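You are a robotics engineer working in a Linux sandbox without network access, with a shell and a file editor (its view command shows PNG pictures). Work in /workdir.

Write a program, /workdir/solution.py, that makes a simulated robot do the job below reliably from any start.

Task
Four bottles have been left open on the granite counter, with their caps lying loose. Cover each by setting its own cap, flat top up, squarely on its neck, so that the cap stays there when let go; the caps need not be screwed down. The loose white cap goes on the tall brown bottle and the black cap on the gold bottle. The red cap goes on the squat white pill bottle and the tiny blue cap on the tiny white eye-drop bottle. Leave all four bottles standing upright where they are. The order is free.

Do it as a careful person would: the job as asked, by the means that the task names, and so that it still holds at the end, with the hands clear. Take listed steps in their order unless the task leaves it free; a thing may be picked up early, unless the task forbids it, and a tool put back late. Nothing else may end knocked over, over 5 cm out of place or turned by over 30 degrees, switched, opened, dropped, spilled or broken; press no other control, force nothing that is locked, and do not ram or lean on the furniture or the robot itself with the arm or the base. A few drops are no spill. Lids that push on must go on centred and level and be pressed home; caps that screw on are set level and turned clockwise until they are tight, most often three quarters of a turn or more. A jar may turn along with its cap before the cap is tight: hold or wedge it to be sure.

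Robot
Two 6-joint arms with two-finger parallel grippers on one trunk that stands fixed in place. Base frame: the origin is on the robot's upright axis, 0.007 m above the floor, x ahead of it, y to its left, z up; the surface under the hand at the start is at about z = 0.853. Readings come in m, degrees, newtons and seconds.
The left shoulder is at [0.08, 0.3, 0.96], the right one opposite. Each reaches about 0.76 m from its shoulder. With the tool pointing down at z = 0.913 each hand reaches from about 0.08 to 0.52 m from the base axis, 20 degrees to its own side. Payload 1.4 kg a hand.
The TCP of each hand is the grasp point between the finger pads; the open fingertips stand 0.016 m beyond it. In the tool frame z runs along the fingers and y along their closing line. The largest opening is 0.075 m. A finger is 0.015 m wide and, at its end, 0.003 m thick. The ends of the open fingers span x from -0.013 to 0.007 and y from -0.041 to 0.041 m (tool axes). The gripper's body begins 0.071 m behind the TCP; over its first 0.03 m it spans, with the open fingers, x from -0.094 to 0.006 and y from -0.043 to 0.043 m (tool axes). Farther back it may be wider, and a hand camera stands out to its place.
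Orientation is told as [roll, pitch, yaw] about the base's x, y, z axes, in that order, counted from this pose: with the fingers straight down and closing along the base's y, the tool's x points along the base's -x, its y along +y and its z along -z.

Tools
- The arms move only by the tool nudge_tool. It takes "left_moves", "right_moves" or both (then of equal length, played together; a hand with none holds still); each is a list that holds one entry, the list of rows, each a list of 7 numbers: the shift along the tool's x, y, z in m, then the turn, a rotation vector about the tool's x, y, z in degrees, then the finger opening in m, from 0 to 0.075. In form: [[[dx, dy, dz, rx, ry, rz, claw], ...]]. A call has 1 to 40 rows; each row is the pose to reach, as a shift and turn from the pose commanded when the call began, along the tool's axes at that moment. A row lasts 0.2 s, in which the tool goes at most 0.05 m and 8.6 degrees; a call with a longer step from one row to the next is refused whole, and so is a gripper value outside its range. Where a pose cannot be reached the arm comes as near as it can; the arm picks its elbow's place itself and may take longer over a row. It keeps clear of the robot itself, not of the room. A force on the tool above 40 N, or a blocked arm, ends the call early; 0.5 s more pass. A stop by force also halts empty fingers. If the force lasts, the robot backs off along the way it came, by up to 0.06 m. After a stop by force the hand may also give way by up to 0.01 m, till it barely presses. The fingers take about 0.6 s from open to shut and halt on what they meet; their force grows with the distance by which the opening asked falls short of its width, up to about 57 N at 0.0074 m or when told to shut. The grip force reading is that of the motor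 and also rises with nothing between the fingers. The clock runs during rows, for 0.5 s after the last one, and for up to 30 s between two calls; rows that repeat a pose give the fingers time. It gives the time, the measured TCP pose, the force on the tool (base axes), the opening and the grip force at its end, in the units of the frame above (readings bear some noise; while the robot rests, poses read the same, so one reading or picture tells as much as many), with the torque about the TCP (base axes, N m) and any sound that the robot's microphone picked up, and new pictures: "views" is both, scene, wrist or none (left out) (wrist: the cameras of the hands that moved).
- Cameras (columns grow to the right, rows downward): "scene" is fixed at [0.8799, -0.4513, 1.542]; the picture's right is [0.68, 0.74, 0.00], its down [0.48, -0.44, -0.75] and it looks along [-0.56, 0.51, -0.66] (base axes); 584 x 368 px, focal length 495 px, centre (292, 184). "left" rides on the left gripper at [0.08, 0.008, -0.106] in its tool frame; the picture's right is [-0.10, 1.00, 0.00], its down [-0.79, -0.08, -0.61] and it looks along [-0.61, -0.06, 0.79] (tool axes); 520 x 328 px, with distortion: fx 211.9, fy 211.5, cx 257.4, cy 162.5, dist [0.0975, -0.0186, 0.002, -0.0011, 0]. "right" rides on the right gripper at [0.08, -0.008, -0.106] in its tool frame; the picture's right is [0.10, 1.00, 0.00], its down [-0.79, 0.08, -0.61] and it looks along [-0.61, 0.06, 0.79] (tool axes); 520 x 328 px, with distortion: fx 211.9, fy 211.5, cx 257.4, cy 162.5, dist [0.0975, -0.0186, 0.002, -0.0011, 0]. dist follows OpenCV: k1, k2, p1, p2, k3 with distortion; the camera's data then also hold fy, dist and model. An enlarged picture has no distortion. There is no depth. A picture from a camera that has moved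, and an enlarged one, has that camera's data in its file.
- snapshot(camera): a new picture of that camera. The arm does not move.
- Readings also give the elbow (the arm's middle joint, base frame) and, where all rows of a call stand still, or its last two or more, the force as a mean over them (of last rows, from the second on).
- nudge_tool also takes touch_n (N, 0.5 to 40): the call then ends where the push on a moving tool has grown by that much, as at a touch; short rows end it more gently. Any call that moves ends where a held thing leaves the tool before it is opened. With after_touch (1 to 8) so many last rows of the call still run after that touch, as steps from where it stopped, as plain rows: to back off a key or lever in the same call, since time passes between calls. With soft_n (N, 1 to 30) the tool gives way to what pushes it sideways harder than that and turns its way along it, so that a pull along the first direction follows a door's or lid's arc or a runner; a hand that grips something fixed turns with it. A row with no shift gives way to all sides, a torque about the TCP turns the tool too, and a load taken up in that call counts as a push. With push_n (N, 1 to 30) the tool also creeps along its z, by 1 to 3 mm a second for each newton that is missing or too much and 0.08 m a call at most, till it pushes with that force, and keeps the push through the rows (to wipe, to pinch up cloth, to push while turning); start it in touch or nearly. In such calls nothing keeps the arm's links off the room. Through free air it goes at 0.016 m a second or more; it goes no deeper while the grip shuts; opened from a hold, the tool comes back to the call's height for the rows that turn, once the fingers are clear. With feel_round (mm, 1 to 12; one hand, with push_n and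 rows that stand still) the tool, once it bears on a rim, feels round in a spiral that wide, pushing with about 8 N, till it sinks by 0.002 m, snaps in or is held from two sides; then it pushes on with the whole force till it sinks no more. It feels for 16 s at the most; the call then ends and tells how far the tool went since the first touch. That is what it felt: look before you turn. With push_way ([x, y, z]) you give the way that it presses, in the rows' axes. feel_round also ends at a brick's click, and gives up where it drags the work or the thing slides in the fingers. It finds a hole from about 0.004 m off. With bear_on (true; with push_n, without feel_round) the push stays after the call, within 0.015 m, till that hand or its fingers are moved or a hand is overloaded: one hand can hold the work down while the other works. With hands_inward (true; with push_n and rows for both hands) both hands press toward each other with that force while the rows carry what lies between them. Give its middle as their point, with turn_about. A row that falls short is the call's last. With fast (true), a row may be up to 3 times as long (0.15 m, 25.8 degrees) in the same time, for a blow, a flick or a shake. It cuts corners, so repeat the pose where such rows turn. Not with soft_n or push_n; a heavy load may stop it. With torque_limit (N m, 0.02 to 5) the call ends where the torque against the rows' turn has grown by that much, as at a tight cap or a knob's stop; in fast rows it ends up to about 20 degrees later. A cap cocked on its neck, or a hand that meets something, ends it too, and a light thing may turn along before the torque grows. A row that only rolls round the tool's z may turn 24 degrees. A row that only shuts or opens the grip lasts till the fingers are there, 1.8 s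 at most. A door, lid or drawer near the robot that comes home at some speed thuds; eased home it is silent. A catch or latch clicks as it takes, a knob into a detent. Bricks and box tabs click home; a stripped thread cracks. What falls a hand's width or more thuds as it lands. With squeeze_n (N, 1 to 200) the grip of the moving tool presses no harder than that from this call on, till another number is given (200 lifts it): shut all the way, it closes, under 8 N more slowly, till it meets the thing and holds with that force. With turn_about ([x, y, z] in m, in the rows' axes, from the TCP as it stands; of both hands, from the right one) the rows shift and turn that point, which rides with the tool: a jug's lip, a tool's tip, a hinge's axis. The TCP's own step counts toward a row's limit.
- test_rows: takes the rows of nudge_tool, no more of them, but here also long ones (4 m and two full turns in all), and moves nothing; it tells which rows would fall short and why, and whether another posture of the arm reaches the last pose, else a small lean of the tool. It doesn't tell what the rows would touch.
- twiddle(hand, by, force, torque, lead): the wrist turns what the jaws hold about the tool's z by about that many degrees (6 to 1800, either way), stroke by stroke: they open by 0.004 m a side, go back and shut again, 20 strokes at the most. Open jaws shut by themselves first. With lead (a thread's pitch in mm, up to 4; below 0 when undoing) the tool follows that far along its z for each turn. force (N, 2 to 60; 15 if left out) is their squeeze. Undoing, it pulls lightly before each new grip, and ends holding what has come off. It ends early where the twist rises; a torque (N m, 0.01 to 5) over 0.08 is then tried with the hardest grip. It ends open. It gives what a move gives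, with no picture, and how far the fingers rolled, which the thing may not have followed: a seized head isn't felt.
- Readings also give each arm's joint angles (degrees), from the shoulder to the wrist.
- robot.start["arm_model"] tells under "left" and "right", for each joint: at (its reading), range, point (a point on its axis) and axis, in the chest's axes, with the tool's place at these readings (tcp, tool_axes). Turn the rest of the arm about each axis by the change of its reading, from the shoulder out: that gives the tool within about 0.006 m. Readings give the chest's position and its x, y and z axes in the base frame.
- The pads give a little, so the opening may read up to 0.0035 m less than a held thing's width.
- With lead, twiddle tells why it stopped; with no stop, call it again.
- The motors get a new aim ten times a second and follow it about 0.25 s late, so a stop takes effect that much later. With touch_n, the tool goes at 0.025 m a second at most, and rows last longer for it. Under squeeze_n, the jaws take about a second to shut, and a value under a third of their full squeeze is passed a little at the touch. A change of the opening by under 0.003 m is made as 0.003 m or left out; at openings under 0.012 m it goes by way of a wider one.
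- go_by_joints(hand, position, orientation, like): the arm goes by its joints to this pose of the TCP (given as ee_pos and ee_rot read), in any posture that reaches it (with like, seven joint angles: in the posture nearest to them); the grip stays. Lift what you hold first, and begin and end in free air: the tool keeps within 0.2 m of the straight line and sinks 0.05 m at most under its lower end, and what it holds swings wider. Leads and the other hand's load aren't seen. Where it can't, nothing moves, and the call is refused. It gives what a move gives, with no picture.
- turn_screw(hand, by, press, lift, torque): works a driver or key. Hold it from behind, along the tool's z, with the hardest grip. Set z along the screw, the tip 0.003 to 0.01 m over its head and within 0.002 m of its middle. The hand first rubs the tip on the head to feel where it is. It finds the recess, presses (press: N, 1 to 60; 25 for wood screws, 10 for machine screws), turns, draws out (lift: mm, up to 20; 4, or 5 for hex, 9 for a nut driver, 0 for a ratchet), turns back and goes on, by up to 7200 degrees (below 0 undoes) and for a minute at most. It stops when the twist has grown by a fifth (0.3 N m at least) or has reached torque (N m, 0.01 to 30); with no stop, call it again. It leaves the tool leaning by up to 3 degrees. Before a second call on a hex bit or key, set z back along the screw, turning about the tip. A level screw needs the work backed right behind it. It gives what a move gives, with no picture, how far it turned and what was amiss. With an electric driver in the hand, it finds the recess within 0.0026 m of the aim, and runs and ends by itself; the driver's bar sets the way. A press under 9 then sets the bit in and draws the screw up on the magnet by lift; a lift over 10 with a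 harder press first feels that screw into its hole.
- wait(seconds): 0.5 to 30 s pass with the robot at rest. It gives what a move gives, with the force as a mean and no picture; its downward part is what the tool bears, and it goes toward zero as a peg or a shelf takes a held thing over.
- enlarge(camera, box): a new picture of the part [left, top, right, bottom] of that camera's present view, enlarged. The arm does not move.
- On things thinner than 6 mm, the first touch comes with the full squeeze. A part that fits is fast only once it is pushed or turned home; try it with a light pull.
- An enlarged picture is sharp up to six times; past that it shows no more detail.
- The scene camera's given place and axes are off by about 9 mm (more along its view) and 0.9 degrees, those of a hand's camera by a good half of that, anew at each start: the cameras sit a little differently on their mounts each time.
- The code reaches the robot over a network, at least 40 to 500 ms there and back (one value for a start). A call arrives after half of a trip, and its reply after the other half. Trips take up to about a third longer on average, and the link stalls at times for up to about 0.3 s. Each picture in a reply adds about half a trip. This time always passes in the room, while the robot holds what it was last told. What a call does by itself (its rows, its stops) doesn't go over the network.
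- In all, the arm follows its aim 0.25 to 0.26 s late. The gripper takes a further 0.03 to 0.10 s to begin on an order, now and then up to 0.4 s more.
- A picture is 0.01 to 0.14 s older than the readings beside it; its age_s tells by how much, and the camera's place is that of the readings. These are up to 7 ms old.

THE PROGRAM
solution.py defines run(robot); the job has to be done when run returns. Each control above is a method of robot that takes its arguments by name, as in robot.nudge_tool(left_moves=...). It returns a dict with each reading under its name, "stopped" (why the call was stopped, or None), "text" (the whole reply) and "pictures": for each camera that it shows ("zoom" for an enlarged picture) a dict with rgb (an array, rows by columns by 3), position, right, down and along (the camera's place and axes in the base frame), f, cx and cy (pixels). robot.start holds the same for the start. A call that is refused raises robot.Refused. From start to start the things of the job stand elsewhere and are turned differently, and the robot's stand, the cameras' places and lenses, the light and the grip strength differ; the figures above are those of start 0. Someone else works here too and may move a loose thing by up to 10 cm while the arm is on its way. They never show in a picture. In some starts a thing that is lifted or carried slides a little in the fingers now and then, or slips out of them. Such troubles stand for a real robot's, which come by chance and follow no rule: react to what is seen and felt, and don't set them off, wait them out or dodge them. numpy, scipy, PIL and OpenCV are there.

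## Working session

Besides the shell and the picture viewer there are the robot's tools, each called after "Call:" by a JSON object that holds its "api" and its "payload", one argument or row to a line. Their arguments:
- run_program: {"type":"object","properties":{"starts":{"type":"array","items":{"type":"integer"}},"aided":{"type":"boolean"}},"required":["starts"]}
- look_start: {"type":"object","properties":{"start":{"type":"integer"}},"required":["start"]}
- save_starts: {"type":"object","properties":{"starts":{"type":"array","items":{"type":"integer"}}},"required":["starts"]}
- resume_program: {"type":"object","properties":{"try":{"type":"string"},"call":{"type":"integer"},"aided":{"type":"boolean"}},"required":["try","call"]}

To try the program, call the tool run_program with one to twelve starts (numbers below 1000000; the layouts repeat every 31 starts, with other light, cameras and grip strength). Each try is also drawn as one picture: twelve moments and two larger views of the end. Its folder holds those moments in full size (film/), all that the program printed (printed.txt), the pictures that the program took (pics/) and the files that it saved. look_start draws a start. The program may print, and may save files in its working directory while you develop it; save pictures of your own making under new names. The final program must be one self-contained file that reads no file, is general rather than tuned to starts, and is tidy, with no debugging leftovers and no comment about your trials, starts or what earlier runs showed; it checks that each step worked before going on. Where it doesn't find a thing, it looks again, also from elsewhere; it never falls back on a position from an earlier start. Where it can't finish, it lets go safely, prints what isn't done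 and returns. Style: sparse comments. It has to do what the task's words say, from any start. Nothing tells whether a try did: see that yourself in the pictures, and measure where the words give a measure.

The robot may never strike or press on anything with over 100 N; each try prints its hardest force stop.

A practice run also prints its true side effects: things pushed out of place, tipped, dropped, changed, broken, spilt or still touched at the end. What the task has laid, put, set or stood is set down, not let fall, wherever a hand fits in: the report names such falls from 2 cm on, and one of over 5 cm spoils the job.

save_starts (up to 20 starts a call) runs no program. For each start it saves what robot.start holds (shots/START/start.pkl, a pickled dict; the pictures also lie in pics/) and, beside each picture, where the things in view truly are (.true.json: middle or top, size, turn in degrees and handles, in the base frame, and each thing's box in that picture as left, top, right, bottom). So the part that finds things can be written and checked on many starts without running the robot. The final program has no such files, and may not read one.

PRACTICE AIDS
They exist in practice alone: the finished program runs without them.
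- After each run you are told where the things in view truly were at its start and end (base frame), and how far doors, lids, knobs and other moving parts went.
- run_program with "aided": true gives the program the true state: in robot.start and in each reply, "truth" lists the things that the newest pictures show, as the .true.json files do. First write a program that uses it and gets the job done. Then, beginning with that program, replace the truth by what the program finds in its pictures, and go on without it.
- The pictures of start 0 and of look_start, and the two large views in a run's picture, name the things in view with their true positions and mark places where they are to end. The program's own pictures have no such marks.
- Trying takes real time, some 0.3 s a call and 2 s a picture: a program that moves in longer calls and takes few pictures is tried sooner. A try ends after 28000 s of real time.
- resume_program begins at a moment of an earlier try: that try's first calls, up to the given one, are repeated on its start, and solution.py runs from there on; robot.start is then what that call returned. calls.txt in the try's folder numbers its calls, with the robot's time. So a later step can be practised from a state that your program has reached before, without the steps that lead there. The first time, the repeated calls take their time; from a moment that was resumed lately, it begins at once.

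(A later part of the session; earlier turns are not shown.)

Call:
{"api": "run_program", "payload": {
  "starts": [93020,93021,93022,93023,93024,93025,93026]
}}

```text
start 93020: the program ran to its end; ended at 362 s after 367 calls; force stops 0; side effects: none; picture: runs/030_start93020/film.png
truly, at the start (base frame, m): eye drops cap middle [0.482, 0.311, 0.87], turned 4.0 degrees; eye drops middle [0.6, 0.368, 0.891], turned 1.0 degrees; pain relief cap middle [0.495, 0.151, 0.87], turned 4.0 degrees; pain relief middle [0.628, 0.272, 0.899], turned 49.0 degrees; fish oil cap middle [0.497, -0.009, 0.87], turned 4.0 degrees; fish oil middle [0.524, 0.077, 0.914], turned 52.0 degrees; peroxide cap middle [0.531, -0.187, 0.87], turned 4.0 degrees; peroxide middle [0.632, -0.117, 0.936], turned 105.0 degrees; third oak chest top drawer middle [0.726, -0.278, 0.754], slid to 0.0 (shut 0.0, open 0.42); makeup brush middle [0.762, -0.189, 0.873], turned 89.0 degrees; pill dish middle [0.777, -0.379, 0.867], turned 4.0 degrees; first oak chest top drawer middle [0.663, 0.53, 0.754], slid to 0.0 (shut 0.0, open 0.42); electric toothbrush middle [0.711, 0.589, 0.965], turned -86.0 degrees; third oak chest third drawer middle [0.722, -0.278, 0.6], slid to 0.0 (shut 0.0, open 0.42); night guard middle [0.709, 0.439, 0.867], turned 24.0 degrees; comb middle [0.779, -0.529, 0.865], turned 96.0 degrees
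truly, at the end (base frame, m): eye drops cap middle [0.597, 0.368, 0.919], turned 10.0 degrees; eye drops middle [0.597, 0.368, 0.891], turned 1.0 degrees; pain relief cap middle [0.625, 0.272, 0.934], turned 52.0 degrees; pain relief middle [0.625, 0.272, 0.899], turned 49.0 degrees; fish oil cap middle [0.522, 0.076, 0.964], turned 1.0 degrees; fish oil middle [0.522, 0.076, 0.914], turned 52.0 degrees; peroxide cap middle [0.629, -0.117, 1.009], turned 7.0 degrees; peroxide middle [0.629, -0.117, 0.936], turned 105.0 degrees
truly, parts that move: third oak chest top drawer slides from 0 (shut) to 420 (open) mm: 0 at the start, 0 to 0 on the way, 0 at the end; first oak chest top drawer slides from 0 (shut) to 420 (open) mm: 0 at the start, 0 to 0 on the way, 0 at the end; third oak chest third drawer slides from 0 (shut) to 420 (open) mm: 0 at the start, 0 to 0 on the way, 0 at the end; second oak cupboard drawer slides from 0 (shut) to 420 (open) mm: 0 at the start, 0 to 0 on the way, 0 at the end; watch band link turns from -30 (shut) to 30 (open) degrees: -0 at the start, -0 to -0 on the way, -0 at the end; watch band link turns from -30 (shut) to 30 (open) degrees: -0 at the start, -0 to -0 on the way, -0 at the end; watch band link turns from -30 (shut) to 30 (open) degrees: 0 at the start, 0 to 0 on the way, 0 at the end; watch band link turns from -30 (shut) to 30 (open) degrees: 0 at the start, 0 to 0 on the way, 0 at the end

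start 93021: the program ran to its end; ended at 529 s after 432 calls; force stops 0; side effects: none; picture: runs/030_start93021/film.png
truly, at the start (base frame, m): eye drops cap middle [0.488, 0.305, 0.875], turned 4.0 degrees; eye drops middle [0.49, 0.244, 0.896], turned 100.0 degrees; pain relief cap middle [0.498, 0.146, 0.875], turned 4.0 degrees; pain relief middle [0.637, 0.17, 0.903], turned 98.0 degrees; fish oil cap middle [0.498, -0.015, 0.875], turned 4.0 degrees; fish oil middle [0.601, 0.081, 0.918], turned -103.0 degrees; peroxide cap middle [0.53, -0.193, 0.875], turned 4.0 degrees; peroxide middle [0.676, -0.18, 0.941], turned -93.0 degrees; third oak chest top drawer middle [0.723, -0.286, 0.758], slid to 0.0 (shut 0.0, open 0.42); calcium tablet middle [0.76, -0.377, 0.874], turned 84.0 degrees; makeup brush middle [0.76, -0.198, 0.878], turned 89.0 degrees; pill dish middle [0.773, -0.388, 0.872], turned 4.0 degrees; calcium tablet middle [0.784, -0.375, 0.874], turned 124.0 degrees; first oak chest top drawer middle [0.672, 0.522, 0.758], slid to 0.0 (shut 0.0, open 0.42); calcium tablet middle [0.785, -0.399, 0.874], turned 44.0 degrees; third oak chest third drawer middle [0.72, -0.287, 0.605], slid to 0.0 (shut 0.0, open 0.42)
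truly, at the end (base frame, m): eye drops cap middle [0.489, 0.243, 0.923], turned 63.0 degrees; eye drops middle [0.489, 0.243, 0.896], turned 100.0 degrees; pain relief cap middle [0.635, 0.169, 0.939], turned 5.0 degrees; pain relief middle [0.635, 0.169, 0.904], turned 98.0 degrees; fish oil cap middle [0.6, 0.082, 0.968], turned 18.0 degrees; fish oil middle [0.6, 0.082, 0.918], turned -103.0 degrees; peroxide cap middle [0.675, -0.179, 1.014], turned 4.0 degrees; peroxide middle [0.675, -0.179, 0.941], turned -93.0 degrees
truly, parts that move: third oak chest top drawer slides from 0 (shut) to 420 (open) mm: 0 at the start, 0 to 0 on the way, 0 at the end; first oak chest top drawer slides from 0 (shut) to 420 (open) mm: 0 at the start, 0 to 0 on the way, 0 at the end; third oak chest third drawer slides from 0 (shut) to 420 (open) mm: 0 at the start, 0 to 0 on the way, 0 at the end; second oak cupboard drawer slides from 0 (shut) to 420 (open) mm: 0 at the start, 0 to 0 on the way, 0 at the end; watch band link turns from -30 (shut) to 30 (open) degrees: -0 at the start, -0 to -0 on the way, -0 at the end; watch band link turns from -30 (shut) to 30 (open) degrees: 0 at the start, 0 to 0 on the way, 0 at the end; watch band link turns from -30 (shut) to 30 (open) degrees: 0 at the start, 0 to 0 on the way, 0 at the end; watch band link turns from -30 (shut) to 30 (open) degrees: 0 at the start, 0 to 0 on the way, 0 at the end

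start 93022: the program ran to its end; ended at 479 s after 415 calls; force stops 0; side effects: none; picture: runs/030_start93022/film.png
truly, at the start (base frame, m): eye drops cap middle [0.488, 0.19, 0.86], turned 4.0 degrees; eye drops middle [0.468, 0.272, 0.881], turned 16.0 degrees; pain relief cap middle [0.5, 0.03, 0.86], turned 4.0 degrees; pain relief middle [0.614, 0.075, 0.888], turned -30.0 degrees; fish oil cap middle [0.502, -0.13, 0.86], turned 4.0 degrees; fish oil middle [0.591, -0.101, 0.903], turned -128.0 degrees; peroxide cap middle [0.535, -0.308, 0.86], turned 4.0 degrees; peroxide middle [0.635, -0.241, 0.926], turned 108.0 degrees; night guard middle [0.716, 0.317, 0.857], turned 24.0 degrees; first oak chest top drawer middle [0.67, 0.408, 0.743], slid to 0.0 (shut 0.0, open 0.42); toothbrush middle [0.72, 0.177, 0.862], turned 92.0 degrees; electric toothbrush middle [0.719, 0.467, 0.955], turned -86.0 degrees; third oak chest top drawer middle [0.729, -0.4, 0.743], slid to 0.0 (shut 0.0, open 0.42); soaking cup middle [0.794, 0.393, 0.889], turned 4.0 degrees; first oak chest third drawer middle [0.667, 0.408, 0.59], slid to 0.0 (shut 0.0, open 0.42); yellow sponge middle [0.806, 0.228, 0.867]
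truly, at the end (base frame, m): eye drops cap middle [0.467, 0.272, 0.908], turned -7.0 degrees; eye drops middle [0.467, 0.272, 0.881], turned 16.0 degrees; pain relief cap middle [0.612, 0.075, 0.923], turned 15.0 degrees; pain relief middle [0.612, 0.075, 0.888], turned -30.0 degrees; fish oil cap middle [0.587, -0.101, 0.953], turned 4.0 degrees; fish oil middle [0.587, -0.101, 0.903], turned -128.0 degrees; peroxide cap middle [0.633, -0.24, 0.998], turned 12.0 degrees; peroxide middle [0.633, -0.24, 0.926], turned 108.0 degrees
truly, parts that move: first oak chest top drawer slides from 0 (shut) to 420 (open) mm: 0 at the start, 0 to 0 on the way, 0 at the end; third oak chest top drawer slides from 0 (shut) to 420 (open) mm: 0 at the start, 0 to 0 on the way, 0 at the end; first oak chest third drawer slides from 0 (shut) to 420 (open) mm: 0 at the start, 0 to 0 on the way, 0 at the end; second oak cupboard drawer slides from 0 (shut) to 420 (open) mm: 0 at the start, 0 to 0 on the way, 0 at the end; toothbrush button slides from 0 (shut) to 3 (open) mm: -0 at the start, -0 to -0 on the way, -0 at the end; watch band link turns from -30 (shut) to 30 (open) degrees: -0 at the start, -0 to -0 on the way, -0 at the end; watch band link turns from -30 (shut) to 30 (open) degrees: 0 at the start, 0 to 0 on the way, 0 at the end; watch band link turns from -30 (shut) to 30 (open) degrees: 0 at the start, 0 to 0 on the way, 0 at the end

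start 93023: the program ran to its end; ended at 597 s after 439 calls; force stops 0; side effects: none; picture: runs/030_start93023/film.png
truly, at the start (base frame, m): eye drops cap middle [0.434, 0.33, 0.869], turned 6.0 degrees; eye drops middle [0.606, 0.356, 0.89], turned 81.0 degrees; pain relief cap middle [0.451, 0.171, 0.869], turned 6.0 degrees; pain relief middle [0.527, 0.165, 0.897], turned -16.0 degrees; fish oil cap middle [0.458, 0.011, 0.869], turned 6.0 degrees; fish oil middle [0.589, 0.044, 0.912], turned -148.0 degrees; peroxide cap middle [0.496, -0.166, 0.869], turned 6.0 degrees; peroxide middle [0.621, -0.095, 0.935], turned -169.0 degrees; toothbrush middle [0.666, 0.324, 0.871], turned 94.0 degrees; night guard middle [0.657, 0.465, 0.866], turned 26.0 degrees; gold ring middle [0.689, 0.196, 0.864], turned 6.0 degrees; third oak chest top drawer middle [0.694, -0.251, 0.752], slid to 0.0 (shut 0.0, open 0.42); second oak cupboard drawer middle [0.65, 0.151, 0.737], slid to 0.0 (shut 0.0, open 0.42); makeup brush middle [0.727, -0.162, 0.872], turned 91.0 degrees; first oak chest top drawer middle [0.609, 0.554, 0.752], slid to 0.0 (shut 0.0, open 0.42); yellow sponge middle [0.751, 0.378, 0.876]
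truly, at the end (base frame, m): eye drops cap middle [0.603, 0.357, 0.917], turned 6.0 degrees; eye drops middle [0.603, 0.357, 0.89], turned 81.0 degrees; pain relief cap middle [0.525, 0.165, 0.932], turned -1.0 degrees; pain relief middle [0.525, 0.165, 0.897], turned -17.0 degrees; fish oil cap middle [0.588, 0.044, 0.962], turned 13.0 degrees; fish oil middle [0.588, 0.044, 0.912], turned -148.0 degrees; peroxide cap middle [0.619, -0.095, 1.007], turned 8.0 degrees; peroxide middle [0.619, -0.095, 0.935], turned -169.0 degrees; toothbrush middle [0.666, 0.324, 0.871], turned 94.0 degrees
truly, parts that move: third oak chest top drawer slides from 0 (shut) to 420 (open) mm: 0 at the start, 0 to 0 on the way, 0 at the end; second oak cupboard drawer slides from 0 (shut) to 420 (open) mm: 0 at the start, 0 to 0 on the way, 0 at the end; first oak chest top drawer slides from 0 (shut) to 420 (open) mm: 0 at the start, 0 to 0 on the way, 0 at the end; third oak chest third drawer slides from 0 (shut) to 420 (open) mm: 0 at the start, 0 to 0 on the way, 0 at the end; blue monday lid turns from 0 (shut) to 115 (open) degrees: -0 at the start, -0 to -0 on the way, -0 at the end; blue sunday lid turns from 0 (shut) to 115 (open) degrees: -0 at the start, -0 to -0 on the way, -0 at the end; watch band link turns from -30 (shut) to 30 (open) degrees: -0 at the start, -0 to -0 on the way, -0 at the end; watch band link turns from -30 (shut) to 30 (open) degrees: 0 at the start, 0 to 0 on the way, 0 at the end

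start 93024: the program ran to its end; ended at 517 s after 451 calls; force stops 0; side effects: none; picture: runs/030_start93024/film.png
truly, at the start (base frame, m): eye drops cap middle [0.527, 0.216, 0.87], turned -2.0 degrees; eye drops middle [0.488, 0.156, 0.891], turned 142.0 degrees; pain relief cap middle [0.521, 0.056, 0.87], turned -2.0 degrees; pain relief middle [0.649, -0.001, 0.898], turned 144.0 degrees; fish oil cap middle [0.504, -0.104, 0.87], turned -2.0 degrees; fish oil middle [0.496, -0.039, 0.913], turned -175.0 degrees; peroxide cap middle [0.518, -0.284, 0.87], turned -2.0 degrees; peroxide middle [0.632, -0.306, 0.936], turned 79.0 degrees; third oak chest top drawer middle [0.701, -0.397, 0.753], slid to 0.0 (shut 0.0, open 0.42); makeup brush middle [0.747, -0.313, 0.873], turned 83.0 degrees; toothbrush middle [0.755, 0.177, 0.872], turned 86.0 degrees; first oak chest top drawer middle [0.732, 0.412, 0.753], slid to 0.0 (shut 0.0, open 0.42); calcium tablet middle [0.728, -0.491, 0.869], turned 78.0 degrees; calcium tablet middle [0.727, -0.515, 0.869], turned -2.0 degrees; pill dish middle [0.739, -0.503, 0.867], turned -2.0 degrees; calcium tablet middle [0.751, -0.516, 0.869], turned 38.0 degrees
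truly, at the end (base frame, m): eye drops cap middle [0.486, 0.157, 0.918], turned 12.0 degrees; eye drops middle [0.486, 0.157, 0.891], turned 142.0 degrees; pain relief cap middle [0.647, 0.001, 0.934], turned -14.0 degrees; pain relief middle [0.647, 0.001, 0.899], turned 145.0 degrees; fish oil cap middle [0.494, -0.039, 0.963], turned -65.0 degrees; fish oil middle [0.494, -0.039, 0.913], turned -175.0 degrees; peroxide cap middle [0.631, -0.306, 1.009], turned -4.0 degrees; peroxide middle [0.631, -0.306, 0.936], turned 79.0 degrees
truly, parts that move: third oak chest top drawer slides from 0 (shut) to 420 (open) mm: 0 at the start, 0 to 0 on the way, 0 at the end; first oak chest top drawer slides from 0 (shut) to 420 (open) mm: 0 at the start, 0 to 0 on the way, 0 at the end; third oak chest third drawer slides from 0 (shut) to 420 (open) mm: 0 at the start, 0 to 0 on the way, 0 at the end; blue tuesday lid turns from 0 (shut) to 115 (open) degrees: -0 at the start, -0 to -0 on the way, -0 at the end; blue wednesday lid turns from 0 (shut) to 115 (open) degrees: -0 at the start, -0 to -0 on the way, -0 at the end; blue thursday lid turns from 0 (shut) to 115 (open) degrees: -0 at the start, -0 to -0 on the way, -0 at the end; blue friday lid turns from 0 (shut) to 115 (open) degrees: -0 at the start, -0 to -0 on the way, -0 at the end; blue monday lid turns from 0 (shut) to 115 (open) degrees: -0 at the start, -0 to -0 on the way, -0 at the end

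start 93025: the program ran to its end; ended at 370 s after 383 calls; force stops 0; side effects: none; picture: runs/030_start93025/film.png
truly, at the start (base frame, m): eye drops cap middle [0.445, 0.315, 0.878], turned 4.0 degrees; eye drops middle [0.626, 0.306, 0.899], turned -8.0 degrees; pain relief cap middle [0.455, 0.155, 0.878], turned 4.0 degrees; pain relief middle [0.58, 0.178, 0.906], turned 114.0 degrees; fish oil cap middle [0.455, -0.005, 0.878], turned 4.0 degrees; fish oil middle [0.573, 0.082, 0.921], turned -90.0 degrees; peroxide cap middle [0.487, -0.184, 0.878], turned 4.0 degrees; peroxide middle [0.591, -0.062, 0.944], turned -16.0 degrees; first oak chest top drawer middle [0.628, 0.531, 0.761], slid to 0.0 (shut 0.0, open 0.42); third oak chest top drawer middle [0.681, -0.277, 0.761], slid to 0.0 (shut 0.0, open 0.42); makeup brush middle [0.718, -0.189, 0.881], turned 89.0 degrees; pill dish middle [0.73, -0.379, 0.875], turned 4.0 degrees; first oak chest third drawer middle [0.625, 0.531, 0.608], slid to 0.0 (shut 0.0, open 0.42)
truly, at the end (base frame, m): eye drops cap middle [0.622, 0.304, 0.926], turned 1.0 degrees; eye drops middle [0.622, 0.304, 0.899], turned -9.0 degrees; pain relief cap middle [0.576, 0.178, 0.941], turned 7.0 degrees; pain relief middle [0.576, 0.178, 0.906], turned 114.0 degrees; fish oil cap middle [0.574, 0.081, 0.971], turned 17.0 degrees; fish oil middle [0.574, 0.081, 0.921], turned -89.0 degrees; peroxide cap middle [0.589, -0.063, 1.016], turned 12.0 degrees; peroxide middle [0.589, -0.063, 0.944], turned -16.0 degrees; toothbrush middle [0.676, 0.299, 0.88], turned 92.0 degrees
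truly, parts that move: first oak chest top drawer slides from 0 (shut) to 420 (open) mm: 0 at the start, 0 to 0 on the way, 0 at the end; third oak chest top drawer slides from 0 (shut) to 420 (open) mm: 0 at the start, 0 to 0 on the way, 0 at the end; first oak chest third drawer slides from 0 (shut) to 420 (open) mm: 0 at the start, 0 to 0 on the way, 0 at the end; second oak cupboard drawer slides from 0 (shut) to 420 (open) mm: 0 at the start, 0 to 0 on the way, 0 at the end; watch band link turns from -30 (shut) to 30 (open) degrees: -0 at the start, -0 to -0 on the way, -0 at the end; ultrasonic start button slides from 0 (shut) to 3 (open) mm: -0 at the start, -0 to -0 on the way, -0 at the end; watch band link turns from -30 (shut) to 30 (open) degrees: -0 at the start, -0 to -0 on the way, -0 at the end; watch band link turns from -30 (shut) to 30 (open) degrees: 0 at the start, 0 to 0 on the way, 0 at the end

start 93026: the program ran to its end; ended at 475 s after 360 calls; force stops 0; side effects: none; picture: runs/030_start93026/film.png
truly, at the start (base frame, m): eye drops cap middle [0.458, 0.235, 0.87], turned 0.0 degrees; eye drops middle [0.421, 0.279, 0.891], turned 152.0 degrees; pain relief cap middle [0.458, 0.075, 0.87], turned 0.0 degrees; pain relief middle [0.533, 0.185, 0.898], turned -170.0 degrees; fish oil cap middle [0.449, -0.085, 0.87], turned 0.0 degrees; fish oil middle [0.553, 0.023, 0.913], turned 98.0 degrees; peroxide cap middle [0.469, -0.265, 0.87], turned 0.0 degrees; peroxide middle [0.581, -0.166, 0.936], turned -140.0 degrees; third oak chest top drawer middle [0.656, -0.371, 0.753], slid to 0.0 (shut 0.0, open 0.42); night guard middle [0.694, 0.346, 0.867], turned 20.0 degrees; toothbrush middle [0.688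, 0.205, 0.872], turned 88.0 degrees; first oak chest top drawer middle [0.655, 0.439, 0.753], slid to 0.0 (shut 0.0, open 0.42); electric toothbrush middle [0.708, 0.495, 0.965], turned -90.0 degrees; gold ring middle [0.698, 0.075, 0.865], turned 0.0 degrees; yellow sponge middle [0.778, 0.25, 0.877]; third oak chest third drawer middle [0.652, -0.371, 0.6], slid to 0.0 (shut 0.0, open 0.42)
truly, at the end (base frame, m): eye drops cap middle [0.418, 0.278, 0.918], turned 51.0 degrees; eye drops middle [0.418, 0.278, 0.891], turned 152.0 degrees; pain relief cap middle [0.531, 0.185, 0.933], turned 16.0 degrees; pain relief middle [0.531, 0.185, 0.898], turned -170.0 degrees; fish oil cap middle [0.551, 0.023, 0.963], turned 17.0 degrees; fish oil middle [0.551, 0.023, 0.913], turned 98.0 degrees; peroxide cap middle [0.58, -0.166, 1.008], turned 12.0 degrees; peroxide middle [0.58, -0.166, 0.936], turned -140.0 degrees
truly, parts that move: third oak chest top drawer slides from 0 (shut) to 420 (open) mm: 0 at the start, 0 to 0 on the way, 0 at the end; first oak chest top drawer slides from 0 (shut) to 420 (open) mm: 0 at the start, 0 to 0 on the way, 0 at the end; third oak chest third drawer slides from 0 (shut) to 420 (open) mm: 0 at the start, 0 to 0 on the way, 0 at the end; second oak cupboard drawer slides from 0 (shut) to 420 (open) mm: 0 at the start, 0 to 0 on the way, 0 at the end; watch band link turns from -30 (shut) to 30 (open) degrees: -0 at the start, -0 to -0 on the way, -0 at the end; watch band link turns from -30 (shut) to 30 (open) degrees: -0 at the start, -0 to -0 on the way, -0 at the end; watch band link turns from -30 (shut) to 30 (open) degrees: 0 at the start, 0 to 0 on the way, 0 at the end; sanitizer start button slides from 0 (shut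) to 3 (open) mm: -0 at the start, -0 to -0 on the way, -0 at the end
```

```bash
cd /workdir; cmp solution.py dev/keep/v3.py && echo same; grep -nE "^import|^from|open\(|pickle|truth|print\(|sys\.|/workdir|sleep" solution.py; wc -l solution.py; cat runs/02[89]_*/printed.txt runs/030_*/printed.txt | sort | uniq -c
```

```text
same
2:import functools
3:import itertools
5:import cv2
6:import numpy as np
7:from scipy.linalg import block_diag
8:from scipy.spatial import ConvexHull
9:from scipy.spatial.transform import Rotation
1545:            print(f"Setback: {trouble}.")
1559:                print(f"Not done: the {cap.name} is not seen on the {bottle.name}.")
1563 solution.py
```

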